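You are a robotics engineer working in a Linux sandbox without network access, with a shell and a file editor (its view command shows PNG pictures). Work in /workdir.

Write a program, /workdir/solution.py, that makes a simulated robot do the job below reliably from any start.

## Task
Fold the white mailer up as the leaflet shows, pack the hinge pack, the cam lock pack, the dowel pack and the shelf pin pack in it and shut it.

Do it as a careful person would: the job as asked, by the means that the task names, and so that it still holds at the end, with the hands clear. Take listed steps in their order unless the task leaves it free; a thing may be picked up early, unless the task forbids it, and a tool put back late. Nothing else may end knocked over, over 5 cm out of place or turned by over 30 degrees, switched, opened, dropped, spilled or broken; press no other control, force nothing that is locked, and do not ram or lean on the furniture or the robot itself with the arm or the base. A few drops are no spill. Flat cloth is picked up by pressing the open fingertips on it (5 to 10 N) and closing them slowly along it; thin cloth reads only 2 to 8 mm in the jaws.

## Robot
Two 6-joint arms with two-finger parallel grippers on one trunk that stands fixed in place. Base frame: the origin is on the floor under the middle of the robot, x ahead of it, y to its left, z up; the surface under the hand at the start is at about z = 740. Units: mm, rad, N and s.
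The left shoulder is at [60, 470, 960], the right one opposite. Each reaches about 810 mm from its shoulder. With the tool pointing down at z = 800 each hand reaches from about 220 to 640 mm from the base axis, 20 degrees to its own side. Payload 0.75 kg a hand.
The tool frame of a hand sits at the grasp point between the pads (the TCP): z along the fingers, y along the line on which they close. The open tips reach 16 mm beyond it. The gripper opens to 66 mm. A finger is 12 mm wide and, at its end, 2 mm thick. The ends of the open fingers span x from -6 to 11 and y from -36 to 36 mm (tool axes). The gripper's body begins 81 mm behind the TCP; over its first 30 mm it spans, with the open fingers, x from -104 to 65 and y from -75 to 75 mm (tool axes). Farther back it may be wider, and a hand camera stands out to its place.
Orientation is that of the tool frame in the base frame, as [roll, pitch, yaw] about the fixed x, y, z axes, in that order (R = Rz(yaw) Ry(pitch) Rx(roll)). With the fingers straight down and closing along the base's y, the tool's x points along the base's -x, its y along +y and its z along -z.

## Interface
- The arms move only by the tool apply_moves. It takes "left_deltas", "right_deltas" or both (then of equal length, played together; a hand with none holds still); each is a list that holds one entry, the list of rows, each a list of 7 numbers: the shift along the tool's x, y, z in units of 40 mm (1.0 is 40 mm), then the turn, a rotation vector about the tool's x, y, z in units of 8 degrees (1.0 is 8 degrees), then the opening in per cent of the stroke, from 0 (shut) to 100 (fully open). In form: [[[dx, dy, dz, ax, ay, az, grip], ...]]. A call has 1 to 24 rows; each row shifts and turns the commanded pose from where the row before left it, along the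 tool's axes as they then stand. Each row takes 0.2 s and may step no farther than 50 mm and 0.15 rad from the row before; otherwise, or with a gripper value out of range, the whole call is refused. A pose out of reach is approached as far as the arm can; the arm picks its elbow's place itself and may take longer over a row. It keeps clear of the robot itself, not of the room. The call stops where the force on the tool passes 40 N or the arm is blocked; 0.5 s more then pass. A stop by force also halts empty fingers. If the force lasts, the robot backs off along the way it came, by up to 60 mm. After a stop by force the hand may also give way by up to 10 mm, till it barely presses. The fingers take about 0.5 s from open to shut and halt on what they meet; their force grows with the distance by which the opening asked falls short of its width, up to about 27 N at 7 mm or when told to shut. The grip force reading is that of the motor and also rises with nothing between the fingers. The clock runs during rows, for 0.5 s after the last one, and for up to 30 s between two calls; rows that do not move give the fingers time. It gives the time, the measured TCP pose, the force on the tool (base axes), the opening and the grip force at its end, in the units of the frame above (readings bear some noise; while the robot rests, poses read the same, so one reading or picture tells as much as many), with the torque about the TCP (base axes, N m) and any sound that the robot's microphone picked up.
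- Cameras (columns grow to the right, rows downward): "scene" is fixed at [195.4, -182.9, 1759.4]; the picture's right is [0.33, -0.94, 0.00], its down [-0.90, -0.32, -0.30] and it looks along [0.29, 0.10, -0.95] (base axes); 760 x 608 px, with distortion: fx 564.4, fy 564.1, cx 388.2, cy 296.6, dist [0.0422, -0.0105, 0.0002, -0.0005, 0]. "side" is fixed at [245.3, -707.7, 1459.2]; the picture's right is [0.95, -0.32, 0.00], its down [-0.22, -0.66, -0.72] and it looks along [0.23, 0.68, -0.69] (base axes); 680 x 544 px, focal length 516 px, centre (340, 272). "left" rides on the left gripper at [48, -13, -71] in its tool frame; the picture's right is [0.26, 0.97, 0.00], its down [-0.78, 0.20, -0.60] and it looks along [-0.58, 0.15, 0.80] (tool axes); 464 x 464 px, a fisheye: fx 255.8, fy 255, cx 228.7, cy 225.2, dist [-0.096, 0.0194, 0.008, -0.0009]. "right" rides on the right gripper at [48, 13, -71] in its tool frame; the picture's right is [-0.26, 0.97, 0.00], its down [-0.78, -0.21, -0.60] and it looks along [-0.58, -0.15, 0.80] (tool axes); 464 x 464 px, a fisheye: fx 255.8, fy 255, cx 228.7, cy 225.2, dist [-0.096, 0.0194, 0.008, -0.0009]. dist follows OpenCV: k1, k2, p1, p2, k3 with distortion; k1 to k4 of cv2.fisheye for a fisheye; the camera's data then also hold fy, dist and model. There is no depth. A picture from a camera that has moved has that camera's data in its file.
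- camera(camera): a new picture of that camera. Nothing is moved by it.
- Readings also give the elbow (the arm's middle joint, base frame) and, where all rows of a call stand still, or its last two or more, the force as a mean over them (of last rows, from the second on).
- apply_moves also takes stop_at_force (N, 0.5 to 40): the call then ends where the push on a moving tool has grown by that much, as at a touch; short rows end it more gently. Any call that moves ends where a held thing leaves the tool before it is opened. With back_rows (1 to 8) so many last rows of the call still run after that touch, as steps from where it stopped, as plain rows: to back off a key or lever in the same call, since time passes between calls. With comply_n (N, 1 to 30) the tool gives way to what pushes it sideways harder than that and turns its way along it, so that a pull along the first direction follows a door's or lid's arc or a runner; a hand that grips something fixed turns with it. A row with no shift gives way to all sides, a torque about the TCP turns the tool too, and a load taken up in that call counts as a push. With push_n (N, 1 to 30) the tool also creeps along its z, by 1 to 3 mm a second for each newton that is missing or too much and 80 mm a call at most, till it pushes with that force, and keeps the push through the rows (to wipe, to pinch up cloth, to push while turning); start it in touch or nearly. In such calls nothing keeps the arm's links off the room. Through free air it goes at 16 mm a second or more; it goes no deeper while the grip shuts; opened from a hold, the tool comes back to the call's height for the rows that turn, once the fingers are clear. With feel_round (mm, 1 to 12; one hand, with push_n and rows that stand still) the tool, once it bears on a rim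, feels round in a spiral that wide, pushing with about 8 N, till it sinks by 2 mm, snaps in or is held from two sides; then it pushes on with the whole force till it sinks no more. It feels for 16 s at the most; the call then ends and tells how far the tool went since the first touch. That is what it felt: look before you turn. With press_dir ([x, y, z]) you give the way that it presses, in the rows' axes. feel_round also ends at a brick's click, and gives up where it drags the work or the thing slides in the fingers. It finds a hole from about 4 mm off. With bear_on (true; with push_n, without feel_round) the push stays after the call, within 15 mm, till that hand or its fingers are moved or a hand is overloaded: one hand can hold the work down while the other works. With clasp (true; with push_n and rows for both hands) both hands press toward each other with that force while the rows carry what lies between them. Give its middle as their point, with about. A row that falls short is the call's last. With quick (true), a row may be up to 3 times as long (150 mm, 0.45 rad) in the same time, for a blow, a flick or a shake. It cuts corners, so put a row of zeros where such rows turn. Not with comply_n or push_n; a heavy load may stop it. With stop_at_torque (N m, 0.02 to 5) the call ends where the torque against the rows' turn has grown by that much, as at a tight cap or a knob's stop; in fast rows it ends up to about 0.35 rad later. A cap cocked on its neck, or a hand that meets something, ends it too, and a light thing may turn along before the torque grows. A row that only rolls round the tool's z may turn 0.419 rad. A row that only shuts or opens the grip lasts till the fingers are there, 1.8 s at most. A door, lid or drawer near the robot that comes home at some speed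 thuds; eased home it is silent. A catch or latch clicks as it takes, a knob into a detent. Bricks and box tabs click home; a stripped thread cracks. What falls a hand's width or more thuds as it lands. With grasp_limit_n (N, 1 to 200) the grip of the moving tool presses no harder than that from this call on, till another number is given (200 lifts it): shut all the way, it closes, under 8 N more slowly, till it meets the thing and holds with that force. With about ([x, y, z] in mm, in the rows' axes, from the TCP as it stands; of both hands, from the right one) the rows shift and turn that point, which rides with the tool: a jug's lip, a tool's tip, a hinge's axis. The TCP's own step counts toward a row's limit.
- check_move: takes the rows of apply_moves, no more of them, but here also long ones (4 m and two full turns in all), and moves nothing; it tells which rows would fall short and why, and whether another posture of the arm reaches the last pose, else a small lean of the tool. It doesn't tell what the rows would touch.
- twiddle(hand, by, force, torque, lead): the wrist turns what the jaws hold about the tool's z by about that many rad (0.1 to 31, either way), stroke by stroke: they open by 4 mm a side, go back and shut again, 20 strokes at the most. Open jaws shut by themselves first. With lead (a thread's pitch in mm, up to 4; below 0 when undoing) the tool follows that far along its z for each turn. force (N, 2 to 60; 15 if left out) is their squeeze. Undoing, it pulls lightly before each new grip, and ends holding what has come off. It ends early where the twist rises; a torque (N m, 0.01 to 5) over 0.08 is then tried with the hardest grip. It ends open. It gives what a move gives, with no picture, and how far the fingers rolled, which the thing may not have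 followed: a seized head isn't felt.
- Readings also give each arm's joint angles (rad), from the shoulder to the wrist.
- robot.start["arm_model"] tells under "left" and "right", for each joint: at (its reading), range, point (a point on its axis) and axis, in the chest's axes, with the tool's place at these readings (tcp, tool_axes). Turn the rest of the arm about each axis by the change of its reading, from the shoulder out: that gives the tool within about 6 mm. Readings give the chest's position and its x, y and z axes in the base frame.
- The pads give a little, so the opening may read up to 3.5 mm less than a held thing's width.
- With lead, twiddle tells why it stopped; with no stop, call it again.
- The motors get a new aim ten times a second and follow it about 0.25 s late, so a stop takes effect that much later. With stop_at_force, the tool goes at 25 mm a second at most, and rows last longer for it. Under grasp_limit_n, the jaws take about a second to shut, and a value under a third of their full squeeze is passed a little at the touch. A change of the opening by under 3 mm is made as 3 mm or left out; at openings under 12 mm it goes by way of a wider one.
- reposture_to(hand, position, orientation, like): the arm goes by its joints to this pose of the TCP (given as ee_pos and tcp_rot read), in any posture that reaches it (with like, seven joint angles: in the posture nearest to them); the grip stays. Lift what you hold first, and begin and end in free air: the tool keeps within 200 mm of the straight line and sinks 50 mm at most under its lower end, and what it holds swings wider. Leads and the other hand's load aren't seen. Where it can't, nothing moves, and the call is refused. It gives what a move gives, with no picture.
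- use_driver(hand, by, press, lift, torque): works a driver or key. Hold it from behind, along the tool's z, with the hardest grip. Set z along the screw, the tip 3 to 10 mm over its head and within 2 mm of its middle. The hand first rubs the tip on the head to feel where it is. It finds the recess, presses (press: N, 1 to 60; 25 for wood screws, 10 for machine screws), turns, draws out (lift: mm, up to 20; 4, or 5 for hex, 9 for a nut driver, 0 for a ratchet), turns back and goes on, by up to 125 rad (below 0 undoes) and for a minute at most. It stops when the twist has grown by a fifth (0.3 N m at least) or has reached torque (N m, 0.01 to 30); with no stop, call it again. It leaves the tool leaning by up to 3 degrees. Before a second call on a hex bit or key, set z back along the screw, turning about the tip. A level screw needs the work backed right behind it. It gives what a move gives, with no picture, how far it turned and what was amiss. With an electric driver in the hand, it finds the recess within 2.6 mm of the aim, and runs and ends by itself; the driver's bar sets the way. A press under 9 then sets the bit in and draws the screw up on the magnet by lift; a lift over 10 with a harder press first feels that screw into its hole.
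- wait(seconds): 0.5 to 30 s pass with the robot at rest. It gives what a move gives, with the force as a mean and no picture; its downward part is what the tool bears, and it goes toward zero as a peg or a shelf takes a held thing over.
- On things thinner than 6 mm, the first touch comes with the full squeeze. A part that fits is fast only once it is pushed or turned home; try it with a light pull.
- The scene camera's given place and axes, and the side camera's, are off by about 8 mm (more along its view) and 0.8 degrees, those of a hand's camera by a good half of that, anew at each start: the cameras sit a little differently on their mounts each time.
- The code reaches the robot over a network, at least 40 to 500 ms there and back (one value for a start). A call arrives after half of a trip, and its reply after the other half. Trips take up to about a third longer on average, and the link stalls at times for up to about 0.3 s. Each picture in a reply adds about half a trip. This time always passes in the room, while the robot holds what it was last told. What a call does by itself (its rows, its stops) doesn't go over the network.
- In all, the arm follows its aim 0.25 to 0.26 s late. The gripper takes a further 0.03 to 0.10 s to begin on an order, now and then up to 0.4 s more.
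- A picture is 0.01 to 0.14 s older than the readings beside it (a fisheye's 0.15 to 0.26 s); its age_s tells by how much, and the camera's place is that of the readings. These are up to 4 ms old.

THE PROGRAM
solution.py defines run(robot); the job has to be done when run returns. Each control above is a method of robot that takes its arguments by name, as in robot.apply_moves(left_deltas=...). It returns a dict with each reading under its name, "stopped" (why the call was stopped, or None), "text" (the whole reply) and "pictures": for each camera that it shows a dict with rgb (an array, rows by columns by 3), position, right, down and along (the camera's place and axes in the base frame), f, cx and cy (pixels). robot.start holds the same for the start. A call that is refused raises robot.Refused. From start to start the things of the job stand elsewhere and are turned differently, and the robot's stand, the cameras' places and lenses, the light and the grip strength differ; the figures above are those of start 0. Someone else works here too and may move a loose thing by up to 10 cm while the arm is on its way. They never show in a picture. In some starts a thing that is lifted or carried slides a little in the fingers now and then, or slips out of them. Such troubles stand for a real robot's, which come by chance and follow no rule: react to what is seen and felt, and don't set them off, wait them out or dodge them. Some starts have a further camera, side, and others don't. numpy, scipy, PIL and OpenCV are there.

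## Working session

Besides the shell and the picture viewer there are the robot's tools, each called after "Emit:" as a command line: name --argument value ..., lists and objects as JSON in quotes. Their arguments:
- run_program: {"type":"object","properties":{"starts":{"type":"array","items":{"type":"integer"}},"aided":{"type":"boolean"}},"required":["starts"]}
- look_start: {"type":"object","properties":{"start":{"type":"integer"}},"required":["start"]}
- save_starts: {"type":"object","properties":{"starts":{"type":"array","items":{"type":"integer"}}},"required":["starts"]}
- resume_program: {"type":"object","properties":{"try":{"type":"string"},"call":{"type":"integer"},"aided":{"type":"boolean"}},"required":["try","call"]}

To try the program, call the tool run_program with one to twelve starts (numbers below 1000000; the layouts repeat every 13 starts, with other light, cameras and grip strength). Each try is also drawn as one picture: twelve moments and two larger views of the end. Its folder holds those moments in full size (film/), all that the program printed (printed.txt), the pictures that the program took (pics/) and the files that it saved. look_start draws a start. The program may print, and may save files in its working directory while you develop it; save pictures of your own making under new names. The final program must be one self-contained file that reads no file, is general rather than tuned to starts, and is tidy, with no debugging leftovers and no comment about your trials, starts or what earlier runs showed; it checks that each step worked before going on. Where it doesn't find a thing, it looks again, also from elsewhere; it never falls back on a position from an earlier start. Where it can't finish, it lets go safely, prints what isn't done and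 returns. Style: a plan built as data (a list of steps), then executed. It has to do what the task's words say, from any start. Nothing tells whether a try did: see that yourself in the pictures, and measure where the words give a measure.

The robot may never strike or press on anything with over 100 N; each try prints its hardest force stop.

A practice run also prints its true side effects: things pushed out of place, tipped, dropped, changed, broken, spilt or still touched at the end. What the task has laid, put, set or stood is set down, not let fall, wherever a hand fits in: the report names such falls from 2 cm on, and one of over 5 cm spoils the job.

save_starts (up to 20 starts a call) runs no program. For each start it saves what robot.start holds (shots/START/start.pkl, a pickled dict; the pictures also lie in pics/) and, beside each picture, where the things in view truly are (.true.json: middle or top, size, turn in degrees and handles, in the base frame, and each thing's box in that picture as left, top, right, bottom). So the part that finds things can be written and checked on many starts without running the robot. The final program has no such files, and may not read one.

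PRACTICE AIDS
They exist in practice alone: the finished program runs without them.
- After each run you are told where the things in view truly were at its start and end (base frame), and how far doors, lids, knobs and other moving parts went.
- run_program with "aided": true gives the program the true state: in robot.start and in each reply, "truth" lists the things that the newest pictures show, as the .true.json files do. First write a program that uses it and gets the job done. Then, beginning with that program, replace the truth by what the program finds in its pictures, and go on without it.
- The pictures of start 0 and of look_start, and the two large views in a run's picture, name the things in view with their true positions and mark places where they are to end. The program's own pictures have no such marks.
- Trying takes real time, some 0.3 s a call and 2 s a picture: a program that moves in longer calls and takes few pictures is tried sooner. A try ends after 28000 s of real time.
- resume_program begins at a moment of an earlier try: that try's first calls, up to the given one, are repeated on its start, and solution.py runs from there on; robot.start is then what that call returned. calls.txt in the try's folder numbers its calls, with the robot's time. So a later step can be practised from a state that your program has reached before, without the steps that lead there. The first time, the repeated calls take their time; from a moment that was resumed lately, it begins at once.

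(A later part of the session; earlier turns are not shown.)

Emit:
run_program --starts '[124,125,126,127,128,129,130,131,132,133,134,135]'

```text
start 124: the program ran to its end; ended at 1299 s after 424 calls; force stops 0; side effects: none; picture: runs/091_start124/film.png
truly, at the start (base frame, mm): white mailer middle [331.0, -77.0, 741.0], turned -79.0 degrees; hinge pack middle [374.0, 339.0, 751.0], turned 109.0 degrees; white mailer inside top [335.0, -76.0, 743.0], turned -79.0 degrees; cam lock pack middle [455.0, 289.0, 749.0], turned 99.0 degrees; dowel pack middle [312.0, -379.0, 749.0], turned -11.0 degrees; shelf pin pack middle [449.0, -321.0, 748.0], turned -158.0 degrees; white mailer left back ear middle [390.0, 57.0, 741.0], turned to 0.0 degrees (shut 90.0, open 0.0); white mailer left inner wall middle [293.0, 112.0, 741.0], turned to 0.0 degrees (shut 90.0, open 0.0); white mailer left lid wing middle [477.0, 63.0, 741.0], turned to 0.0 degrees (shut 90.0, open 0.0); white mailer left wall top middle [299.0, 80.0, 741.0], turned to 0.0 degrees (shut 90.0, open 0.0); white mailer left outer wall middle [305.0, 48.0, 741.0], turned to -0.0 degrees (shut 90.0, open 0.0); white mailer right outer wall middle [356.0, -203.0, 741.0], turned to -0.0 degrees (shut 90.0, open 0.0); white mailer right front ear middle [271.0, -211.0, 741.0], turned to -0.0 degrees (shut 90.0, open 0.0); white mailer front wall middle [247.0, -94.0, 741.0], turned to 0.0 degrees (shut 90.0, open 0.0); white mailer back wall middle [415.0, -60.0, 741.0], turned to -0.0 degrees (shut 90.0, open 0.0); white mailer right wall top middle [362.0, -235.0, 741.0], turned to 0.0 degrees (shut 90.0, open 0.0)
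truly, at the end (base frame, mm): white mailer middle [370.0, 2.0, 741.0], turned -90.0 degrees; hinge pack middle [372.0, 33.0, 754.0], turned 0.0 degrees; white mailer inside top [374.0, 2.0, 743.0], turned -90.0 degrees; cam lock pack middle [371.0, 32.0, 774.0], turned 0.0 degrees; dowel pack middle [370.0, -32.0, 752.0], turned 180.0 degrees; shelf pin pack middle [368.0, -34.0, 769.0], turned 0.0 degrees; white mailer left wall top middle [370.0, 97.0, 801.0], turned to 88.9 degrees (shut 90.0, open 0.0); white mailer right wall top middle [369.0, -93.0, 801.0], turned to 89.6 degrees (shut 90.0, open 0.0); white mailer left outer wall middle [370.0, 100.0, 771.0], turned to 89.5 degrees (shut 90.0, open 0.0); white mailer right outer wall middle [369.0, -97.0, 771.0], turned to 89.5 degrees (shut 90.0, open 0.0); white mailer left front ear middle [338.0, 97.0, 770.0], turned to 89.5 degrees (shut 90.0, open 0.0); white mailer left inner wall middle [370.0, 93.0, 772.0], turned to 90.4 degrees (shut 90.0, open 0.0); white mailer right inner wall middle [369.0, -90.0, 772.0], turned to 89.7 degrees (shut 90.0, open 0.0); white mailer left lid wing middle [371.0, 87.0, 777.0], turned to 93.6 degrees (shut 90.0, open 0.0); white mailer right lid wing middle [370.0, -83.0, 777.0], turned to 96.6 degrees (shut 90.0, open 0.0); white mailer right back ear middle [400.0, -94.0, 769.0], turned to 89.5 degrees (shut 90.0, open 0.0)
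truly, parts that move: white mailer left back ear turns from 90 (shut) to 0 (open) degrees: 0 at the start, -7.9 to 132.5 on the way, 89.5 at the end; white mailer left inner wall turns from 90 (shut) to 0 (open) degrees: 0 at the start, 0 to 109.1 on the way, 90.4 at the end; white mailer left lid wing turns from 90 (shut) to 0 (open) degrees: 0 at the start, 0 to 158.9 on the way, 93.6 at the end; white mailer left wall top turns from 90 (shut) to 0 (open) degrees: 0 at the start, -0.7 to 98.5 on the way, 88.9 at the end; white mailer left outer wall turns from 90 (shut) to 0 (open) degrees: -0 at the start, -0.3 to 90.4 on the way, 89.5 at the end; white mailer right outer wall turns from 90 (shut) to 0 (open) degrees: -0 at the start, -0 to 90.4 on the way, 89.5 at the end; white mailer right front ear turns from 90 (shut) to 0 (open) degrees: -0 at the start, -16.8 to 136.3 on the way, 89.5 at the end; white mailer front wall turns from 90 (shut) to 0 (open) degrees: 0 at the start, 0 to 142.4 on the way, 89.3 at the end
The mailer is folded, packed and shut.

start 125: the program ran to its end; ended at 1107 s after 399 calls; force stops 0; side effects: none; picture: runs/091_start125/film.png
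truly, at the start (base frame, mm): white mailer middle [311.0, 79.0, 741.0], turned -127.0 degrees; hinge pack middle [431.0, 451.0, 751.0], turned -54.0 degrees; white mailer inside top [314.0, 77.0, 743.0], turned -127.0 degrees; cam lock pack middle [458.0, 341.0, 749.0], turned 115.0 degrees; dowel pack middle [369.0, -223.0, 749.0], turned 82.0 degrees; shelf pin pack middle [522.0, -258.0, 748.0], turned 5.0 degrees; white mailer left wall top middle [406.0, 208.0, 741.0], turned to 0.0 degrees (shut 90.0, open 0.0); white mailer left inner wall middle [426.0, 234.0, 741.0], turned to 0.0 degrees (shut 90.0, open 0.0); white mailer left outer wall middle [387.0, 182.0, 741.0], turned to -0.0 degrees (shut 90.0, open 0.0); white mailer right back ear middle [307.0, -67.0, 741.0], turned to 0.0 degrees (shut 90.0, open 0.0); white mailer right lid wing middle [383.0, -110.0, 741.0], turned to 0.0 degrees (shut 90.0, open 0.0); white mailer left front ear middle [314.0, 226.0, 741.0], turned to -0.0 degrees (shut 90.0, open 0.0); white mailer left back ear middle [450.0, 125.0, 741.0], turned to 0.0 degrees (shut 90.0, open 0.0); white mailer back wall middle [380.0, 28.0, 741.0], turned to -0.0 degrees (shut 90.0, open 0.0); white mailer lid middle [447.0, -22.0, 741.0], turned to -0.0 degrees (shut 90.0, open 0.0); white mailer right outer wall middle [234.0, -24.0, 741.0], turned to -0.0 degrees (shut 90.0, open 0.0)
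truly, at the end (base frame, mm): white mailer middle [368.0, 3.0, 741.0], turned -91.0 degrees; hinge pack middle [371.0, 33.0, 754.0], turned 179.0 degrees; white mailer inside top [372.0, 3.0, 743.0], turned -91.0 degrees; cam lock pack middle [370.0, 36.0, 774.0], turned -5.0 degrees; dowel pack middle [372.0, -27.0, 752.0], turned 179.0 degrees; shelf pin pack middle [370.0, -25.0, 769.0], turned -1.0 degrees; white mailer right wall top middle [366.0, -92.0, 800.0], turned to 91.0 degrees (shut 90.0, open 0.0); white mailer left wall top middle [370.0, 99.0, 801.0], turned to 90.4 degrees (shut 90.0, open 0.0); white mailer right outer wall middle [366.0, -95.0, 771.0], turned to 89.5 degrees (shut 90.0, open 0.0); white mailer left outer wall middle [370.0, 102.0, 771.0], turned to 89.5 degrees (shut 90.0, open 0.0); white mailer left front ear middle [338.0, 99.0, 770.0], turned to 89.5 degrees (shut 90.0, open 0.0); white mailer right inner wall middle [366.0, -88.0, 771.0], turned to 88.3 degrees (shut 90.0, open 0.0); white mailer right lid wing middle [367.0, -82.0, 777.0], turned to 94.2 degrees (shut 90.0, open 0.0); white mailer left inner wall middle [370.0, 95.0, 771.0], turned to 88.9 degrees (shut 90.0, open 0.0); white mailer left lid wing middle [370.0, 88.0, 777.0], turned to 95.1 degrees (shut 90.0, open 0.0); white mailer right back ear middle [397.0, -92.0, 769.0], turned to 89.5 degrees (shut 90.0, open 0.0)
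truly, parts that move: white mailer left wall top turns from 90 (shut) to 0 (open) degrees: 0 at the start, -0.8 to 98 on the way, 90.4 at the end; white mailer left inner wall turns from 90 (shut) to 0 (open) degrees: 0 at the start, 0 to 109.6 on the way, 88.9 at the end; white mailer left outer wall turns from 90 (shut) to 0 (open) degrees: -0 at the start, -0.3 to 90.4 on the way, 89.5 at the end; white mailer right back ear turns from 90 (shut) to 0 (open) degrees: 0 at the start, -1.2 to 131.4 on the way, 89.5 at the end; white mailer right lid wing turns from 90 (shut) to 0 (open) degrees: 0 at the start, 0 to 160.5 on the way, 94.2 at the end; white mailer left front ear turns from 90 (shut) to 0 (open) degrees: -0 at the start, -38.6 to 141.5 on the way, 89.5 at the end; white mailer left back ear turns from 90 (shut) to 0 (open) degrees: 0 at the start, -7.6 to 133.5 on the way, 89.5 at the end; white mailer back wall turns from 90 (shut) to 0 (open) degrees: -0 at the start, -0 to 91.3 on the way, 91.2 at the end
The mailer is folded, packed and shut.

start 126: the program ran to its end; ended at 1134 s after 415 calls; force stops 0; side effects: none; picture: runs/091_start126/film.png
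truly, at the start (base frame, mm): white mailer middle [355.0, 50.0, 741.0], turned -94.0 degrees; hinge pack middle [574.0, 369.0, 751.0], turned -149.0 degrees; white mailer inside top [359.0, 50.0, 743.0], turned -94.0 degrees; cam lock pack middle [477.0, 402.0, 749.0], turned 91.0 degrees; dowel pack middle [315.0, -303.0, 749.0], turned 132.0 degrees; shelf pin pack middle [462.0, -208.0, 748.0], turned 160.0 degrees; white mailer left wall top middle [367.0, 210.0, 741.0], turned to 0.0 degrees (shut 90.0, open 0.0); white mailer left inner wall middle [369.0, 243.0, 741.0], turned to 0.0 degrees (shut 90.0, open 0.0); white mailer left outer wall middle [365.0, 178.0, 741.0], turned to -0.0 degrees (shut 90.0, open 0.0); white mailer left front ear middle [280.0, 176.0, 741.0], turned to -0.0 degrees (shut 90.0, open 0.0); white mailer right wall top middle [344.0, -111.0, 741.0], turned to 0.0 degrees (shut 90.0, open 0.0); white mailer left back ear middle [448.0, 163.0, 741.0], turned to 0.0 degrees (shut 90.0, open 0.0); white mailer right inner wall middle [342.0, -143.0, 741.0], turned to 0.0 degrees (shut 90.0, open 0.0); white mailer right outer wall middle [346.0, -78.0, 741.0], turned to -0.0 degrees (shut 90.0, open 0.0); white mailer right front ear middle [262.0, -64.0, 741.0], turned to -0.0 degrees (shut 90.0, open 0.0); white mailer right back ear middle [431.0, -76.0, 741.0], turned to 0.0 degrees (shut 90.0, open 0.0)
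truly, at the end (base frame, mm): white mailer middle [371.0, 3.0, 741.0], turned -90.0 degrees; hinge pack middle [375.0, 34.0, 754.0], turned -179.0 degrees; white mailer inside top [375.0, 3.0, 743.0], turned -90.0 degrees; cam lock pack middle [373.0, 36.0, 774.0], turned -180.0 degrees; dowel pack middle [374.0, -32.0, 752.0], turned 1.0 degrees; white mailer right wall top middle [371.0, -92.0, 800.0], turned to 92.9 degrees (shut 90.0, open 0.0); white mailer left wall top middle [371.0, 99.0, 801.0], turned to 89.2 degrees (shut 90.0, open 0.0); white mailer right outer wall middle [371.0, -95.0, 771.0], turned to 89.5 degrees (shut 90.0, open 0.0); white mailer left outer wall middle [371.0, 102.0, 771.0], turned to 89.5 degrees (shut 90.0, open 0.0); white mailer right front ear middle [339.0, -92.0, 770.0], turned to 89.5 degrees (shut 90.0, open 0.0); white mailer left front ear middle [339.0, 98.0, 770.0], turned to 89.5 degrees (shut 90.0, open 0.0); white mailer right inner wall middle [371.0, -88.0, 771.0], turned to 86.4 degrees (shut 90.0, open 0.0); white mailer left inner wall middle [371.0, 95.0, 772.0], turned to 90.1 degrees (shut 90.0, open 0.0); white mailer right lid wing middle [372.0, -82.0, 777.0], turned to 93.7 degrees (shut 90.0, open 0.0); white mailer left lid wing middle [372.0, 89.0, 777.0], turned to 94.4 degrees (shut 90.0, open 0.0); white mailer right back ear middle [402.0, -92.0, 769.0], turned to 89.5 degrees (shut 90.0, open 0.0)
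truly, parts that move: white mailer left wall top turns from 90 (shut) to 0 (open) degrees: 0 at the start, -0.8 to 98.1 on the way, 89.2 at the end; white mailer left inner wall turns from 90 (shut) to 0 (open) degrees: 0 at the start, 0 to 109.4 on the way, 90.1 at the end; white mailer left outer wall turns from 90 (shut) to 0 (open) degrees: -0 at the start, -0.4 to 90.4 on the way, 89.5 at the end; white mailer left front ear turns from 90 (shut) to 0 (open) degrees: -0 at the start, -39.8 to 139.2 on the way, 89.5 at the end; white mailer right wall top turns from 90 (shut) to 0 (open) degrees: 0 at the start, 0 to 97.7 on the way, 92.9 at the end; white mailer left back ear turns from 90 (shut) to 0 (open) degrees: 0 at the start, -7.7 to 135.2 on the way, 89.5 at the end; white mailer right inner wall turns from 90 (shut) to 0 (open) degrees: 0 at the start, 0 to 109.6 on the way, 86.4 at the end; white mailer right outer wall turns from 90 (shut) to 0 (open) degrees: -0 at the start, -0 to 90.4 on the way, 89.5 at the end
The mailer is folded, packed and shut.

start 127: the program ran to its end; ended at 1135 s after 409 calls; force stops 0; side effects: none; picture: runs/091_start127/film.png
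truly, at the start (base frame, mm): white mailer middle [369.0, 10.0, 741.0], turned -57.0 degrees; hinge pack middle [669.0, 235.0, 751.0], turned -156.0 degrees; white mailer inside top [372.0, 12.0, 743.0], turned -57.0 degrees; cam lock pack middle [550.0, 311.0, 749.0], turned -87.0 degrees; dowel pack middle [435.0, -266.0, 749.0], turned 14.0 degrees; shelf pin pack middle [444.0, -342.0, 748.0], turned -43.0 degrees; white mailer right front ear middle [362.0, -137.0, 741.0], turned to -0.0 degrees (shut 90.0, open 0.0); white mailer left outer wall middle [300.0, 118.0, 741.0], turned to -0.0 degrees (shut 90.0, open 0.0); white mailer left back ear middle [375.0, 156.0, 741.0], turned to 0.0 degrees (shut 90.0, open 0.0); white mailer left wall top middle [282.0, 145.0, 741.0], turned to 0.0 degrees (shut 90.0, open 0.0); white mailer right wall top middle [456.0, -126.0, 741.0], turned to 0.0 degrees (shut 90.0, open 0.0); white mailer right inner wall middle [473.0, -153.0, 741.0], turned to 0.0 degrees (shut 90.0, open 0.0); white mailer left inner wall middle [264.0, 172.0, 741.0], turned to 0.0 degrees (shut 90.0, open 0.0); white mailer right outer wall middle [438.0, -98.0, 741.0], turned to -0.0 degrees (shut 90.0, open 0.0); white mailer left front ear middle [233.0, 65.0, 741.0], turned to -0.0 degrees (shut 90.0, open 0.0); white mailer back wall middle [441.0, 56.0, 741.0], turned to -0.0 degrees (shut 90.0, open 0.0)
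truly, at the end (base frame, mm): white mailer middle [372.0, 3.0, 741.0], turned -90.0 degrees; hinge pack middle [375.0, 31.0, 754.0], turned 179.0 degrees; white mailer inside top [376.0, 3.0, 743.0], turned -90.0 degrees; cam lock pack middle [375.0, 32.0, 774.0], turned 178.0 degrees; dowel pack middle [373.0, -32.0, 752.0], turned 0.0 degrees; shelf pin pack middle [377.0, -33.0, 769.0], turned 179.0 degrees; white mailer right wall top middle [371.0, -92.0, 800.0], turned to 90.8 degrees (shut 90.0, open 0.0); white mailer left wall top middle [372.0, 98.0, 800.0], turned to 93.4 degrees (shut 90.0, open 0.0); white mailer right outer wall middle [371.0, -96.0, 771.0], turned to 89.5 degrees (shut 90.0, open 0.0); white mailer left outer wall middle [372.0, 101.0, 771.0], turned to 89.5 degrees (shut 90.0, open 0.0); white mailer right front ear middle [339.0, -92.0, 770.0], turned to 89.5 degrees (shut 90.0, open 0.0); white mailer right inner wall middle [371.0, -89.0, 771.0], turned to 88.5 degrees (shut 90.0, open 0.0); white mailer left inner wall middle [372.0, 94.0, 771.0], turned to 85.9 degrees (shut 90.0, open 0.0); white mailer right lid wing middle [372.0, -82.0, 777.0], turned to 94.8 degrees (shut 90.0, open 0.0); white mailer left lid wing middle [373.0, 88.0, 777.0], turned to 95.0 degrees (shut 90.0, open 0.0); white mailer right back ear middle [402.0, -92.0, 769.0], turned to 89.5 degrees (shut 90.0, open 0.0)
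truly, parts that move: white mailer right front ear turns from 90 (shut) to 0 (open) degrees: -0 at the start, -17.5 to 138.4 on the way, 89.5 at the end; white mailer left outer wall turns from 90 (shut) to 0 (open) degrees: -0 at the start, -0.2 to 90.4 on the way, 89.5 at the end; white mailer left back ear turns from 90 (shut) to 0 (open) degrees: 0 at the start, -7.8 to 133.5 on the way, 89.5 at the end; white mailer left wall top turns from 90 (shut) to 0 (open) degrees: 0 at the start, -0.7 to 98.3 on the way, 93.4 at the end; white mailer right wall top turns from 90 (shut) to 0 (open) degrees: 0 at the start, 0 to 98.9 on the way, 90.8 at the end; white mailer right inner wall turns from 90 (shut) to 0 (open) degrees: 0 at the start, 0 to 107.1 on the way, 88.5 at the end; white mailer left inner wall turns from 90 (shut) to 0 (open) degrees: 0 at the start, 0 to 109.6 on the way, 85.9 at the end; white mailer right outer wall turns from 90 (shut) to 0 (open) degrees: -0 at the start, -0 to 90.4 on the way, 89.5 at the end
The mailer is folded, packed and shut.

start 128: the program ran to its end; ended at 1172 s after 439 calls; force stops 0; side effects: none; picture: runs/091_start128/film.png
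truly, at the start (base frame, mm): white mailer middle [318.0, 57.0, 741.0], turned -115.0 degrees; hinge pack middle [585.0, 295.0, 751.0], turned -37.0 degrees; white mailer inside top [322.0, 55.0, 743.0], turned -115.0 degrees; cam lock pack middle [372.0, 356.0, 749.0], turned 152.0 degrees; dowel pack middle [240.0, -283.0, 749.0], turned 128.0 degrees; shelf pin pack middle [572.0, -230.0, 748.0], turned -81.0 degrees; white mailer right back ear middle [344.0, -87.0, 741.0], turned to 0.0 degrees (shut 90.0, open 0.0); white mailer right outer wall middle [264.0, -59.0, 741.0], turned to -0.0 degrees (shut 90.0, open 0.0); white mailer right lid wing middle [427.0, -114.0, 741.0], turned to 0.0 degrees (shut 90.0, open 0.0); white mailer right wall top middle [250.0, -89.0, 741.0], turned to 0.0 degrees (shut 90.0, open 0.0); white mailer right inner wall middle [236.0, -118.0, 741.0], turned to 0.0 degrees (shut 90.0, open 0.0); white mailer back wall middle [396.0, 20.0, 741.0], turned to -0.0 degrees (shut 90.0, open 0.0); white mailer lid middle [472.0, -15.0, 741.0], turned to -0.0 degrees (shut 90.0, open 0.0); white mailer right front ear middle [190.0, -15.0, 741.0], turned to -0.0 degrees (shut 90.0, open 0.0); white mailer left wall top middle [386.0, 203.0, 741.0], turned to 0.0 degrees (shut 90.0, open 0.0); white mailer left inner wall middle [400.0, 232.0, 741.0], turned to 0.0 degrees (shut 90.0, open 0.0)
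truly, at the end (base frame, mm): white mailer middle [371.0, 13.0, 741.0], turned -90.0 degrees; hinge pack middle [376.0, 45.0, 754.0], turned 0.0 degrees; white mailer inside top [375.0, 13.0, 743.0], turned -90.0 degrees; cam lock pack middle [368.0, 47.0, 774.0], turned 0.0 degrees; dowel pack middle [374.0, -19.0, 752.0], turned -2.0 degrees; shelf pin pack middle [372.0, -16.0, 769.0], turned 177.0 degrees; white mailer left wall top middle [370.0, 109.0, 801.0], turned to 88.5 degrees (shut 90.0, open 0.0); white mailer right wall top middle [371.0, -82.0, 800.0], turned to 93.4 degrees (shut 90.0, open 0.0); white mailer left outer wall middle [370.0, 112.0, 771.0], turned to 89.5 degrees (shut 90.0, open 0.0); white mailer left front ear middle [338.0, 108.0, 770.0], turned to 89.5 degrees (shut 90.0, open 0.0); white mailer right outer wall middle [371.0, -85.0, 771.0], turned to 89.5 degrees (shut 90.0, open 0.0); white mailer left inner wall middle [370.0, 105.0, 772.0], turned to 90.8 degrees (shut 90.0, open 0.0); white mailer left lid wing middle [371.0, 99.0, 777.0], turned to 92.9 degrees (shut 90.0, open 0.0); white mailer right inner wall middle [371.0, -78.0, 771.0], turned to 85.9 degrees (shut 90.0, open 0.0); white mailer right lid wing middle [371.0, -72.0, 777.0], turned to 95.4 degrees (shut 90.0, open 0.0); white mailer left back ear middle [401.0, 108.0, 769.0], turned to 89.5 degrees (shut 90.0, open 0.0)
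truly, parts that move: white mailer right back ear turns from 90 (shut) to 0 (open) degrees: 0 at the start, -1.1 to 133.9 on the way, 89.5 at the end; white mailer right outer wall turns from 90 (shut) to 0 (open) degrees: -0 at the start, -0 to 90.4 on the way, 89.5 at the end; white mailer right lid wing turns from 90 (shut) to 0 (open) degrees: 0 at the start, 0 to 162.7 on the way, 95.4 at the end; white mailer right wall top turns from 90 (shut) to 0 (open) degrees: 0 at the start, 0 to 98.9 on the way, 93.4 at the end; white mailer right inner wall turns from 90 (shut) to 0 (open) degrees: 0 at the start, 0 to 108.3 on the way, 85.9 at the end; white mailer back wall turns from 90 (shut) to 0 (open) degrees: -0 at the start, -0 to 91.3 on the way, 91 at the end; white mailer lid turns from 90 (shut) to 0 (open) degrees: -0 at the start, -9.9 to 90.8 on the way, 90.8 at the end; white mailer right front ear turns from 90 (shut) to 0 (open) degrees: -0 at the start, -14.2 to 138.2 on the way, 89.5 at the end
Trouble while trying to tuck the lid in: over the flap: a pose is out of reach.
The mailer is folded, packed and shut.

start 129: the program ran to its end; ended at 1094 s after 402 calls; force stops 0; side effects: none; picture: runs/091_start129/film.png
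truly, at the start (base frame, mm): white mailer middle [334.0, -58.0, 741.0], turned -102.0 degrees; hinge pack middle [334.0, 317.0, 751.0], turned -4.0 degrees; white mailer inside top [338.0, -59.0, 743.0], turned -102.0 degrees; cam lock pack middle [534.0, 303.0, 749.0], turned 19.0 degrees; dowel pack middle [509.0, -427.0, 749.0], turned -140.0 degrees; shelf pin pack middle [469.0, -291.0, 748.0], turned 36.0 degrees; white mailer left wall top middle [368.0, 99.0, 741.0], turned to 0.0 degrees (shut 90.0, open 0.0); white mailer left inner wall middle [375.0, 130.0, 741.0], turned to 0.0 degrees (shut 90.0, open 0.0); white mailer left outer wall middle [361.0, 67.0, 741.0], turned to -0.0 degrees (shut 90.0, open 0.0); white mailer left front ear middle [277.0, 77.0, 741.0], turned to -0.0 degrees (shut 90.0, open 0.0); white mailer left back ear middle [442.0, 41.0, 741.0], turned to 0.0 degrees (shut 90.0, open 0.0); white mailer front wall middle [250.0, -40.0, 741.0], turned to 0.0 degrees (shut 90.0, open 0.0); white mailer back wall middle [419.0, -77.0, 741.0], turned to -0.0 degrees (shut 90.0, open 0.0); white mailer left lid wing middle [525.0, 12.0, 741.0], turned to 0.0 degrees (shut 90.0, open 0.0); white mailer right outer wall middle [307.0, -184.0, 741.0], turned to -0.0 degrees (shut 90.0, open 0.0); white mailer right wall top middle [300.0, -216.0, 741.0], turned to 0.0 degrees (shut 90.0, open 0.0)
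truly, at the end (base frame, mm): white mailer middle [374.0, -9.0, 741.0], turned -91.0 degrees; hinge pack middle [378.0, 20.0, 754.0], turned 180.0 degrees; white mailer inside top [378.0, -9.0, 743.0], turned -91.0 degrees; cam lock pack middle [376.0, 21.0, 774.0], turned -2.0 degrees; dowel pack middle [376.0, -43.0, 752.0], turned -1.0 degrees; shelf pin pack middle [373.0, -45.0, 769.0], turned 178.0 degrees; white mailer right wall top middle [372.0, -104.0, 800.0], turned to 93.5 degrees (shut 90.0, open 0.0); white mailer left wall top middle [376.0, 86.0, 801.0], turned to 88.5 degrees (shut 90.0, open 0.0); white mailer right outer wall middle [372.0, -108.0, 771.0], turned to 89.5 degrees (shut 90.0, open 0.0); white mailer left outer wall middle [376.0, 89.0, 771.0], turned to 89.5 degrees (shut 90.0, open 0.0); white mailer right front ear middle [340.0, -104.0, 770.0], turned to 89.5 degrees (shut 90.0, open 0.0); white mailer left front ear middle [344.0, 87.0, 770.0], turned to 89.5 degrees (shut 90.0, open 0.0); white mailer right inner wall middle [372.0, -101.0, 771.0], turned to 85.8 degrees (shut 90.0, open 0.0); white mailer left inner wall middle [376.0, 82.0, 772.0], turned to 90.8 degrees (shut 90.0, open 0.0); white mailer right lid wing middle [373.0, -95.0, 777.0], turned to 92.9 degrees (shut 90.0, open 0.0); white mailer left lid wing middle [376.0, 76.0, 777.0], turned to 94.1 degrees (shut 90.0, open 0.0)
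truly, parts that move: white mailer left wall top turns from 90 (shut) to 0 (open) degrees: 0 at the start, -0.8 to 95.7 on the way, 88.5 at the end; white mailer left inner wall turns from 90 (shut) to 0 (open) degrees: 0 at the start, 0 to 109.4 on the way, 90.8 at the end; white mailer left outer wall turns from 90 (shut) to 0 (open) degrees: -0 at the start, -0.3 to 90.5 on the way, 89.5 at the end; white mailer left front ear turns from 90 (shut) to 0 (open) degrees: -0 at the start, -39.1 to 138.6 on the way, 89.5 at the end; white mailer left back ear turns from 90 (shut) to 0 (open) degrees: 0 at the start, -7.7 to 133.8 on the way, 89.5 at the end; white mailer front wall turns from 90 (shut) to 0 (open) degrees: 0 at the start, 0 to 141.3 on the way, 89.2 at the end; white mailer back wall turns from 90 (shut) to 0 (open) degrees: -0 at the start, -0 to 91.3 on the way, 91.2 at the end; white mailer left lid wing turns from 90 (shut) to 0 (open) degrees: 0 at the start, 0 to 160.4 on the way, 94.1 at the end
The mailer is folded, packed and shut.

start 130: the program ran to its end; ended at 1141 s after 422 calls; force stops 0; side effects: none; picture: runs/091_start130/film.png
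truly, at the start (base frame, mm): white mailer middle [339.0, -84.0, 741.0], turned -121.0 degrees; hinge pack middle [683.0, 165.0, 751.0], turned 13.0 degrees; white mailer inside top [342.0, -86.0, 743.0], turned -121.0 degrees; cam lock pack middle [479.0, 331.0, 749.0], turned 121.0 degrees; dowel pack middle [386.0, -405.0, 749.0], turned -13.0 degrees; shelf pin pack middle [567.0, -364.0, 748.0], turned 8.0 degrees; white mailer right lid wing middle [428.0, -266.0, 741.0], turned to 0.0 degrees (shut 90.0, open 0.0); white mailer right back ear middle [348.0, -230.0, 741.0], turned to 0.0 degrees (shut 90.0, open 0.0); white mailer left front ear middle [329.0, 62.0, 741.0], turned to -0.0 degrees (shut 90.0, open 0.0); white mailer front wall middle [266.0, -39.0, 741.0], turned to 0.0 degrees (shut 90.0, open 0.0); white mailer lid middle [484.0, -173.0, 741.0], turned to -0.0 degrees (shut 90.0, open 0.0); white mailer tuck flap middle [553.0, -215.0, 741.0], turned to -0.0 degrees (shut 90.0, open 0.0); white mailer left outer wall middle [406.0, 25.0, 741.0], turned to -0.0 degrees (shut 90.0, open 0.0); white mailer left wall top middle [423.0, 53.0, 741.0], turned to 0.0 degrees (shut 90.0, open 0.0); white mailer back wall middle [412.0, -129.0, 741.0], turned to -0.0 degrees (shut 90.0, open 0.0); white mailer right wall top middle [255.0, -221.0, 741.0], turned to 0.0 degrees (shut 90.0, open 0.0)
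truly, at the end (base frame, mm): white mailer middle [368.0, 3.0, 741.0], turned -89.0 degrees; hinge pack middle [371.0, 34.0, 754.0], turned 1.0 degrees; white mailer inside top [372.0, 3.0, 743.0], turned -89.0 degrees; cam lock pack middle [365.0, 35.0, 774.0], turned 1.0 degrees; dowel pack middle [372.0, -32.0, 752.0], turned -180.0 degrees; shelf pin pack middle [372.0, -34.0, 769.0], turned 0.0 degrees; white mailer left wall top middle [366.0, 98.0, 801.0], turned to 88.8 degrees (shut 90.0, open 0.0); white mailer right wall top middle [370.0, -92.0, 800.0], turned to 90.5 degrees (shut 90.0, open 0.0); white mailer left outer wall middle [366.0, 102.0, 771.0], turned to 89.5 degrees (shut 90.0, open 0.0); white mailer left front ear middle [334.0, 98.0, 770.0], turned to 89.5 degrees (shut 90.0, open 0.0); white mailer right outer wall middle [370.0, -95.0, 771.0], turned to 89.5 degrees (shut 90.0, open 0.0); white mailer right front ear middle [338.0, -93.0, 770.0], turned to 89.5 degrees (shut 90.0, open 0.0); white mailer left inner wall middle [366.0, 95.0, 772.0], turned to 90.5 degrees (shut 90.0, open 0.0); white mailer right inner wall middle [370.0, -88.0, 771.0], turned to 88.8 degrees (shut 90.0, open 0.0); white mailer left lid wing middle [367.0, 89.0, 777.0], turned to 92.4 degrees (shut 90.0, open 0.0); white mailer right lid wing middle [370.0, -81.0, 777.0], turned to 96.2 degrees (shut 90.0, open 0.0)
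truly, parts that move: white mailer right lid wing turns from 90 (shut) to 0 (open) degrees: 0 at the start, 0 to 163.8 on the way, 96.2 at the end; white mailer right back ear turns from 90 (shut) to 0 (open) degrees: 0 at the start, -1.1 to 134.2 on the way, 89.5 at the end; white mailer left front ear turns from 90 (shut) to 0 (open) degrees: -0 at the start, -38.5 to 138.6 on the way, 89.5 at the end; white mailer front wall turns from 90 (shut) to 0 (open) degrees: 0 at the start, 0 to 141.9 on the way, 89.3 at the end; white mailer lid turns from 90 (shut) to 0 (open) degrees: -0 at the start, -7.9 to 91.3 on the way, 91.3 at the end; white mailer tuck flap turns from 90 (shut) to 0 (open) degrees: -0 at the start, -0 to 126.3 on the way, 88.3 at the end; white mailer left outer wall turns from 90 (shut) to 0 (open) degrees: -0 at the start, -0.2 to 90.4 on the way, 89.5 at the end; white mailer left wall top turns from 90 (shut) to 0 (open) degrees: 0 at the start, -0.7 to 97.2 on the way, 88.8 at the end
The mailer is folded, packed and shut.

start 131: the program ran to its end; ended at 1244 s after 403 calls; force stops 0; side effects: none; picture: runs/091_start131/film.png
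truly, at the start (base frame, mm): white mailer middle [302.0, 1.0, 741.0], turned -111.0 degrees; hinge pack middle [290.0, 371.0, 751.0], turned -83.0 degrees; white mailer inside top [306.0, 0.0, 743.0], turned -111.0 degrees; cam lock pack middle [456.0, 302.0, 749.0], turned 85.0 degrees; dowel pack middle [433.0, -359.0, 749.0], turned 56.0 degrees; shelf pin pack middle [510.0, -232.0, 748.0], turned -66.0 degrees; white mailer left inner wall middle [372.0, 181.0, 741.0], turned to 0.0 degrees (shut 90.0, open 0.0); white mailer left wall top middle [361.0, 151.0, 741.0], turned to 0.0 degrees (shut 90.0, open 0.0); white mailer left outer wall middle [349.0, 120.0, 741.0], turned to -0.0 degrees (shut 90.0, open 0.0); white mailer left front ear middle [267.0, 144.0, 741.0], turned to -0.0 degrees (shut 90.0, open 0.0); white mailer left back ear middle [425.0, 82.0, 741.0], turned to 0.0 degrees (shut 90.0, open 0.0); white mailer right back ear middle [337.0, -141.0, 741.0], turned to 0.0 degrees (shut 90.0, open 0.0); white mailer right outer wall middle [256.0, -118.0, 741.0], turned to -0.0 degrees (shut 90.0, open 0.0); white mailer right wall top middle [244.0, -149.0, 741.0], turned to 0.0 degrees (shut 90.0, open 0.0); white mailer right inner wall middle [232.0, -179.0, 741.0], turned to 0.0 degrees (shut 90.0, open 0.0); white mailer right lid wing middle [422.0, -162.0, 741.0], turned to 0.0 degrees (shut 90.0, open 0.0)
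truly, at the end (base frame, mm): white mailer middle [376.0, -1.0, 741.0], turned -89.0 degrees; hinge pack middle [377.0, 29.0, 754.0], turned -179.0 degrees; cam lock pack middle [376.0, 31.0, 774.0], turned -178.0 degrees; dowel pack middle [378.0, -35.0, 752.0], turned -179.0 degrees; white mailer left wall top middle [375.0, 94.0, 801.0], turned to 89.2 degrees (shut 90.0, open 0.0); white mailer right wall top middle [377.0, -96.0, 800.0], turned to 92.2 degrees (shut 90.0, open 0.0); white mailer left outer wall middle [375.0, 97.0, 771.0], turned to 89.5 degrees (shut 90.0, open 0.0); white mailer right outer wall middle [377.0, -100.0, 771.0], turned to 89.5 degrees (shut 90.0, open 0.0); white mailer left front ear middle [343.0, 94.0, 770.0], turned to 89.5 degrees (shut 90.0, open 0.0); white mailer left inner wall middle [375.0, 90.0, 772.0], turned to 90.1 degrees (shut 90.0, open 0.0); white mailer right inner wall middle [377.0, -93.0, 771.0], turned to 87.1 degrees (shut 90.0, open 0.0); white mailer left lid wing middle [375.0, 84.0, 778.0], turned to 94.3 degrees (shut 90.0, open 0.0); white mailer right lid wing middle [377.0, -86.0, 778.0], turned to 96.5 degrees (shut 90.0, open 0.0); white mailer left back ear middle [406.0, 94.0, 769.0], turned to 89.5 degrees (shut 90.0, open 0.0); white mailer lid middle [377.0, -1.0, 799.0], turned to 90.1 degrees (shut 90.0, open 0.0); white mailer tuck flap middle [322.0, -2.0, 772.0], turned to 89.5 degrees (shut 90.0, open 0.0)
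truly, parts that move: white mailer left inner wall turns from 90 (shut) to 0 (open) degrees: 0 at the start, 0 to 111.2 on the way, 90.1 at the end; white mailer left wall top turns from 90 (shut) to 0 (open) degrees: 0 at the start, -0.8 to 98.4 on the way, 89.2 at the end; white mailer left outer wall turns from 90 (shut) to 0 (open) degrees: -0 at the start, -0.4 to 90.4 on the way, 89.5 at the end; white mailer left front ear turns from 90 (shut) to 0 (open) degrees: -0 at the start, -40.1 to 139.1 on the way, 89.5 at the end; white mailer left back ear turns from 90 (shut) to 0 (open) degrees: 0 at the start, -7.8 to 133.6 on the way, 89.5 at the end; white mailer right back ear turns from 90 (shut) to 0 (open) degrees: 0 at the start, -1.1 to 132 on the way, 89.5 at the end; white mailer right outer wall turns from 90 (shut) to 0 (open) degrees: -0 at the start, -0 to 90.4 on the way, 89.5 at the end; white mailer right wall top turns from 90 (shut) to 0 (open) degrees: 0 at the start, 0 to 99.2 on the way, 92.2 at the end
The mailer is folded, packed and shut.

start 132: the program ran to its end; ended at 1198 s after 412 calls; force stops 0; side effects: none; picture: runs/091_start132/film.png
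truly, at the start (base frame, mm): white mailer middle [353.0, 53.0, 741.0], turned -97.0 degrees; hinge pack middle [400.0, 411.0, 751.0], turned 124.0 degrees; white mailer inside top [357.0, 52.0, 743.0], turned -97.0 degrees; cam lock pack middle [542.0, 285.0, 749.0], turned 39.0 degrees; dowel pack middle [350.0, -240.0, 749.0], turned 116.0 degrees; shelf pin pack middle [462.0, -212.0, 748.0], turned 41.0 degrees; white mailer left wall top middle [371.0, 213.0, 741.0], turned to 0.0 degrees (shut 90.0, open 0.0); white mailer right wall top middle [334.0, -107.0, 741.0], turned to 0.0 degrees (shut 90.0, open 0.0); white mailer left inner wall middle [375.0, 245.0, 741.0], turned to 0.0 degrees (shut 90.0, open 0.0); white mailer right outer wall middle [338.0, -74.0, 741.0], turned to -0.0 degrees (shut 90.0, open 0.0); white mailer left outer wall middle [367.0, 180.0, 741.0], turned to -0.0 degrees (shut 90.0, open 0.0); white mailer right inner wall middle [330.0, -139.0, 741.0], turned to 0.0 degrees (shut 90.0, open 0.0); white mailer left back ear middle [451.0, 162.0, 741.0], turned to 0.0 degrees (shut 90.0, open 0.0); white mailer right back ear middle [423.0, -76.0, 741.0], turned to 0.0 degrees (shut 90.0, open 0.0); white mailer right front ear middle [255.0, -56.0, 741.0], turned to -0.0 degrees (shut 90.0, open 0.0); white mailer left front ear middle [282.0, 182.0, 741.0], turned to -0.0 degrees (shut 90.0, open 0.0)
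truly, at the end (base frame, mm): white mailer middle [361.0, -5.0, 741.0], turned -89.0 degrees; hinge pack middle [362.0, 22.0, 754.0], turned 1.0 degrees; white mailer inside top [365.0, -4.0, 743.0], turned -89.0 degrees; cam lock pack middle [366.0, 25.0, 774.0], turned -5.0 degrees; dowel pack middle [364.0, -36.0, 752.0], turned -179.0 degrees; shelf pin pack middle [362.0, -35.0, 769.0], turned 1.0 degrees; white mailer left wall top middle [359.0, 91.0, 801.0], turned to 90.3 degrees (shut 90.0, open 0.0); white mailer right wall top middle [362.0, -100.0, 800.0], turned to 93.6 degrees (shut 90.0, open 0.0); white mailer left outer wall middle [359.0, 94.0, 771.0], turned to 89.5 degrees (shut 90.0, open 0.0); white mailer left front ear middle [327.0, 90.0, 770.0], turned to 89.5 degrees (shut 90.0, open 0.0); white mailer left inner wall middle [359.0, 87.0, 771.0], turned to 89.0 degrees (shut 90.0, open 0.0); white mailer right outer wall middle [362.0, -103.0, 771.0], turned to 89.5 degrees (shut 90.0, open 0.0); white mailer right front ear middle [330.0, -100.0, 770.0], turned to 89.5 degrees (shut 90.0, open 0.0); white mailer left lid wing middle [360.0, 80.0, 777.0], turned to 96.5 degrees (shut 90.0, open 0.0); white mailer left back ear middle [390.0, 91.0, 769.0], turned to 89.5 degrees (shut 90.0, open 0.0); white mailer right inner wall middle [362.0, -96.0, 771.0], turned to 85.7 degrees (shut 90.0, open 0.0)
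truly, parts that move: white mailer left wall top turns from 90 (shut) to 0 (open) degrees: 0 at the start, -0.9 to 97.9 on the way, 90.3 at the end; white mailer right wall top turns from 90 (shut) to 0 (open) degrees: 0 at the start, 0 to 97.9 on the way, 93.6 at the end; white mailer left inner wall turns from 90 (shut) to 0 (open) degrees: 0 at the start, 0 to 109.7 on the way, 89 at the end; white mailer right outer wall turns from 90 (shut) to 0 (open) degrees: -0 at the start, -0 to 90.4 on the way, 89.5 at the end; white mailer left outer wall turns from 90 (shut) to 0 (open) degrees: -0 at the start, -0.4 to 90.5 on the way, 89.5 at the end; white mailer right inner wall turns from 90 (shut) to 0 (open) degrees: 0 at the start, 0 to 109 on the way, 85.7 at the end; white mailer left back ear turns from 90 (shut) to 0 (open) degrees: 0 at the start, -7.6 to 134.6 on the way, 89.5 at the end; white mailer right back ear turns from 90 (shut) to 0 (open) degrees: 0 at the start, -1 to 133.7 on the way, 89.5 at the end
The mailer is folded, packed and shut.

start 133: the program ran to its end; ended at 1156 s after 406 calls; force stops 0; side effects: none; picture: runs/091_start133/film.png
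truly, at the start (base frame, mm): white mailer middle [356.0, -56.0, 741.0], turned -76.0 degrees; hinge pack middle [509.0, 297.0, 751.0], turned -142.0 degrees; white mailer inside top [360.0, -55.0, 743.0], turned -76.0 degrees; cam lock pack middle [251.0, 288.0, 749.0], turned -109.0 degrees; dowel pack middle [251.0, -309.0, 749.0], turned 49.0 degrees; shelf pin pack middle [547.0, -317.0, 748.0], turned -9.0 degrees; white mailer left inner wall middle [310.0, 132.0, 741.0], turned to 0.0 degrees (shut 90.0, open 0.0); white mailer left wall top middle [317.0, 101.0, 741.0], turned to 0.0 degrees (shut 90.0, open 0.0); white mailer left outer wall middle [325.0, 69.0, 741.0], turned to -0.0 degrees (shut 90.0, open 0.0); white mailer right outer wall middle [386.0, -180.0, 741.0], turned to -0.0 degrees (shut 90.0, open 0.0); white mailer right wall top middle [394.0, -212.0, 741.0], turned to 0.0 degrees (shut 90.0, open 0.0); white mailer right inner wall middle [402.0, -243.0, 741.0], turned to 0.0 degrees (shut 90.0, open 0.0); white mailer left back ear middle [409.0, 81.0, 741.0], turned to 0.0 degrees (shut 90.0, open 0.0); white mailer right front ear middle [302.0, -192.0, 741.0], turned to -0.0 degrees (shut 90.0, open 0.0); white mailer right back ear middle [467.0, -152.0, 741.0], turned to 0.0 degrees (shut 90.0, open 0.0); white mailer left front ear middle [245.0, 41.0, 741.0], turned to -0.0 degrees (shut 90.0, open 0.0)
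truly, at the end (base frame, mm): white mailer middle [375.0, -3.0, 741.0], turned -91.0 degrees; hinge pack middle [379.0, 25.0, 754.0], turned 0.0 degrees; white mailer inside top [379.0, -3.0, 743.0], turned -91.0 degrees; dowel pack middle [380.0, -37.0, 752.0], turned 179.0 degrees; shelf pin pack middle [380.0, -38.0, 769.0], turned -1.0 degrees; white mailer left wall top middle [376.0, 92.0, 800.0], turned to 90.7 degrees (shut 90.0, open 0.0); white mailer right wall top middle [374.0, -98.0, 800.0], turned to 91.7 degrees (shut 90.0, open 0.0); white mailer left outer wall middle [376.0, 95.0, 771.0], turned to 89.5 degrees (shut 90.0, open 0.0); white mailer right outer wall middle [374.0, -102.0, 771.0], turned to 89.5 degrees (shut 90.0, open 0.0); white mailer left front ear middle [344.0, 92.0, 770.0], turned to 89.5 degrees (shut 90.0, open 0.0); white mailer right front ear middle [342.0, -98.0, 770.0], turned to 89.5 degrees (shut 90.0, open 0.0); white mailer left inner wall middle [376.0, 88.0, 771.0], turned to 88.6 degrees (shut 90.0, open 0.0); white mailer left lid wing middle [376.0, 82.0, 778.0], turned to 94.2 degrees (shut 90.0, open 0.0); white mailer right inner wall middle [374.0, -95.0, 771.0], turned to 87.6 degrees (shut 90.0, open 0.0); white mailer right lid wing middle [374.0, -88.0, 778.0], turned to 96.0 degrees (shut 90.0, open 0.0); white mailer left back ear middle [407.0, 92.0, 769.0], turned to 89.5 degrees (shut 90.0, open 0.0)
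truly, parts that move: white mailer left inner wall turns from 90 (shut) to 0 (open) degrees: 0 at the start, 0 to 109.7 on the way, 88.6 at the end; white mailer left wall top turns from 90 (shut) to 0 (open) degrees: 0 at the start, -0.8 to 98.4 on the way, 90.7 at the end; white mailer left outer wall turns from 90 (shut) to 0 (open) degrees: -0 at the start, -0.3 to 90.5 on the way, 89.5 at the end; white mailer right outer wall turns from 90 (shut) to 0 (open) degrees: -0 at the start, -0 to 90.4 on the way, 89.5 at the end; white mailer right wall top turns from 90 (shut) to 0 (open) degrees: 0 at the start, 0 to 97.9 on the way, 91.7 at the end; white mailer right inner wall turns from 90 (shut) to 0 (open) degrees: 0 at the start, 0 to 109.6 on the way, 87.6 at the end; white mailer left back ear turns from 90 (shut) to 0 (open) degrees: 0 at the start, -7.6 to 135 on the way, 89.5 at the end; white mailer right front ear turns from 90 (shut) to 0 (open) degrees: -0 at the start, -20.3 to 139 on the way, 89.5 at the end
The mailer is folded, packed and shut.

start 134: the program ran to its end; ended at 1145 s after 423 calls; force stops 0; side effects: none; picture: runs/091_start134/film.png
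truly, at the start (base frame, mm): white mailer middle [330.0, 42.0, 741.0], turned -86.0 degrees; hinge pack middle [310.0, 368.0, 751.0], turned -146.0 degrees; white mailer inside top [334.0, 42.0, 743.0], turned -86.0 degrees; cam lock pack middle [442.0, 282.0, 749.0], turned 2.0 degrees; dowel pack middle [369.0, -250.0, 749.0], turned 126.0 degrees; shelf pin pack middle [506.0, -282.0, 748.0], turned -17.0 degrees; white mailer right wall top middle [341.0, -118.0, 741.0], turned to 0.0 degrees (shut 90.0, open 0.0); white mailer right inner wall middle [343.0, -151.0, 741.0], turned to 0.0 degrees (shut 90.0, open 0.0); white mailer right outer wall middle [339.0, -86.0, 741.0], turned to -0.0 degrees (shut 90.0, open 0.0); white mailer right front ear middle [254.0, -83.0, 741.0], turned to -0.0 degrees (shut 90.0, open 0.0); white mailer right back ear middle [423.0, -72.0, 741.0], turned to 0.0 degrees (shut 90.0, open 0.0); white mailer left outer wall middle [321.0, 170.0, 741.0], turned to -0.0 degrees (shut 90.0, open 0.0); white mailer left wall top middle [319.0, 203.0, 741.0], turned to 0.0 degrees (shut 90.0, open 0.0); white mailer front wall middle [245.0, 36.0, 741.0], turned to 0.0 degrees (shut 90.0, open 0.0); white mailer left front ear middle [238.0, 156.0, 741.0], turned to -0.0 degrees (shut 90.0, open 0.0); white mailer left inner wall middle [317.0, 235.0, 741.0], turned to 0.0 degrees (shut 90.0, open 0.0)
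truly, at the end (base frame, mm): white mailer middle [379.0, -7.0, 741.0], turned -89.0 degrees; hinge pack middle [377.0, 22.0, 754.0], turned 1.0 degrees; cam lock pack middle [379.0, 23.0, 774.0], turned -179.0 degrees; dowel pack middle [382.0, -40.0, 752.0], turned 1.0 degrees; shelf pin pack middle [383.0, -40.0, 769.0], turned 0.0 degrees; white mailer left wall top middle [377.0, 88.0, 801.0], turned to 90.0 degrees (shut 90.0, open 0.0); white mailer right wall top middle [381.0, -102.0, 800.0], turned to 90.8 degrees (shut 90.0, open 0.0); white mailer left outer wall middle [377.0, 91.0, 771.0], turned to 89.5 degrees (shut 90.0, open 0.0); white mailer left front ear middle [345.0, 87.0, 770.0], turned to 89.5 degrees (shut 90.0, open 0.0); white mailer left inner wall middle [377.0, 84.0, 772.0], turned to 89.3 degrees (shut 90.0, open 0.0); white mailer right outer wall middle [381.0, -106.0, 771.0], turned to 89.5 degrees (shut 90.0, open 0.0); white mailer left lid wing middle [378.0, 77.0, 777.0], turned to 96.2 degrees (shut 90.0, open 0.0); white mailer right inner wall middle [381.0, -99.0, 771.0], turned to 88.5 degrees (shut 90.0, open 0.0); white mailer right lid wing middle [381.0, -93.0, 777.0], turned to 94.4 degrees (shut 90.0, open 0.0); white mailer lid middle [379.0, -7.0, 799.0], turned to 90.6 degrees (shut 90.0, open 0.0); white mailer tuck flap middle [325.0, -8.0, 771.0], turned to 89.0 degrees (shut 90.0, open 0.0)
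truly, parts that move: white mailer right wall top turns from 90 (shut) to 0 (open) degrees: 0 at the start, 0 to 98.1 on the way, 90.8 at the end; white mailer right inner wall turns from 90 (shut) to 0 (open) degrees: 0 at the start, 0 to 107.5 on the way, 88.5 at the end; white mailer right outer wall turns from 90 (shut) to 0 (open) degrees: -0 at the start, -0 to 90.4 on the way, 89.5 at the end; white mailer right front ear turns from 90 (shut) to 0 (open) degrees: -0 at the start, -14.6 to 136 on the way, 89.5 at the end; white mailer right back ear turns from 90 (shut) to 0 (open) degrees: 0 at the start, -1.1 to 132.6 on the way, 89.5 at the end; white mailer left outer wall turns from 90 (shut) to 0 (open) degrees: -0 at the start, -0.3 to 90.5 on the way, 89.5 at the end; white mailer left wall top turns from 90 (shut) to 0 (open) degrees: 0 at the start, -0.9 to 95.9 on the way, 90 at the end; white mailer front wall turns from 90 (shut) to 0 (open) degrees: 0 at the start, 0 to 141.9 on the way, 89.3 at the end
The mailer is folded, packed and shut.

start 135: the program ran to its end; ended at 1178 s after 411 calls; force stops 0; side effects: none; picture: runs/091_start135/film.png
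truly, at the start (base frame, mm): white mailer middle [366.0, -1.0, 741.0], turned -57.0 degrees; hinge pack middle [447.0, 282.0, 751.0], turned 172.0 degrees; white mailer inside top [369.0, 2.0, 743.0], turned -57.0 degrees; cam lock pack middle [416.0, 372.0, 749.0], turned -59.0 degrees; dowel pack middle [467.0, -377.0, 749.0], turned 127.0 degrees; shelf pin pack middle [529.0, -250.0, 748.0], turned 14.0 degrees; white mailer left back ear middle [371.0, 146.0, 741.0], turned to 0.0 degrees (shut 90.0, open 0.0); white mailer left wall top middle [278.0, 134.0, 741.0], turned to 0.0 degrees (shut 90.0, open 0.0); white mailer right front ear middle [360.0, -147.0, 741.0], turned to -0.0 degrees (shut 90.0, open 0.0); white mailer left outer wall middle [296.0, 107.0, 741.0], turned to -0.0 degrees (shut 90.0, open 0.0); white mailer left inner wall middle [260.0, 161.0, 741.0], turned to 0.0 degrees (shut 90.0, open 0.0); white mailer front wall middle [294.0, -47.0, 741.0], turned to 0.0 degrees (shut 90.0, open 0.0); white mailer left lid wing middle [450.0, 184.0, 741.0], turned to 0.0 degrees (shut 90.0, open 0.0); white mailer right outer wall middle [435.0, -108.0, 741.0], turned to -0.0 degrees (shut 90.0, open 0.0); white mailer left front ear middle [229.0, 54.0, 741.0], turned to -0.0 degrees (shut 90.0, open 0.0); white mailer right wall top middle [453.0, -135.0, 741.0], turned to 0.0 degrees (shut 90.0, open 0.0)
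truly, at the end (base frame, mm): white mailer middle [372.0, -1.0, 741.0], turned -90.0 degrees; hinge pack middle [369.0, 30.0, 754.0], turned 1.0 degrees; white mailer inside top [376.0, -1.0, 743.0], turned -90.0 degrees; cam lock pack middle [369.0, 33.0, 774.0], turned -179.0 degrees; dowel pack middle [376.0, -35.0, 752.0], turned 1.0 degrees; shelf pin pack middle [377.0, -35.0, 769.0], turned 2.0 degrees; white mailer left wall top middle [371.0, 95.0, 801.0], turned to 90.4 degrees (shut 90.0, open 0.0); white mailer right wall top middle [372.0, -96.0, 801.0], turned to 89.9 degrees (shut 90.0, open 0.0); white mailer left outer wall middle [371.0, 98.0, 771.0], turned to 89.5 degrees (shut 90.0, open 0.0); white mailer right outer wall middle [372.0, -99.0, 771.0], turned to 89.5 degrees (shut 90.0, open 0.0); white mailer left front ear middle [339.0, 94.0, 770.0], turned to 89.5 degrees (shut 90.0, open 0.0); white mailer right front ear middle [340.0, -96.0, 770.0], turned to 89.5 degrees (shut 90.0, open 0.0); white mailer left inner wall middle [371.0, 91.0, 771.0], turned to 88.9 degrees (shut 90.0, open 0.0); white mailer left lid wing middle [371.0, 86.0, 777.0], turned to 90.7 degrees (shut 90.0, open 0.0); white mailer right inner wall middle [372.0, -92.0, 772.0], turned to 89.4 degrees (shut 90.0, open 0.0); white mailer right lid wing middle [373.0, -84.0, 777.0], turned to 98.3 degrees (shut 90.0, open 0.0)
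truly, parts that move: white mailer left back ear turns from 90 (shut) to 0 (open) degrees: 0 at the start, -7.4 to 128.2 on the way, 89.5 at the end; white mailer left wall top turns from 90 (shut) to 0 (open) degrees: 0 at the start, -0.6 to 97.7 on the way, 90.4 at the end; white mailer right front ear turns from 90 (shut) to 0 (open) degrees: -0 at the start, -13.2 to 136.7 on the way, 89.5 at the end; white mailer left outer wall turns from 90 (shut) to 0 (open) degrees: -0 at the start, -0.1 to 90.5 on the way, 89.5 at the end; white mailer left inner wall turns from 90 (shut) to 0 (open) degrees: 0 at the start, 0 to 109.8 on the way, 88.9 at the end; white mailer front wall turns from 90 (shut) to 0 (open) degrees: 0 at the start, 0 to 141.2 on the way, 89.2 at the end; white mailer left lid wing turns from 90 (shut) to 0 (open) degrees: 0 at the start, 0 to 154.4 on the way, 90.7 at the end; white mailer right outer wall turns from 90 (shut) to 0 (open) degrees: -0 at the start, -0 to 90.4 on the way, 89.5 at the end
The mailer is folded, packed and shut.
```

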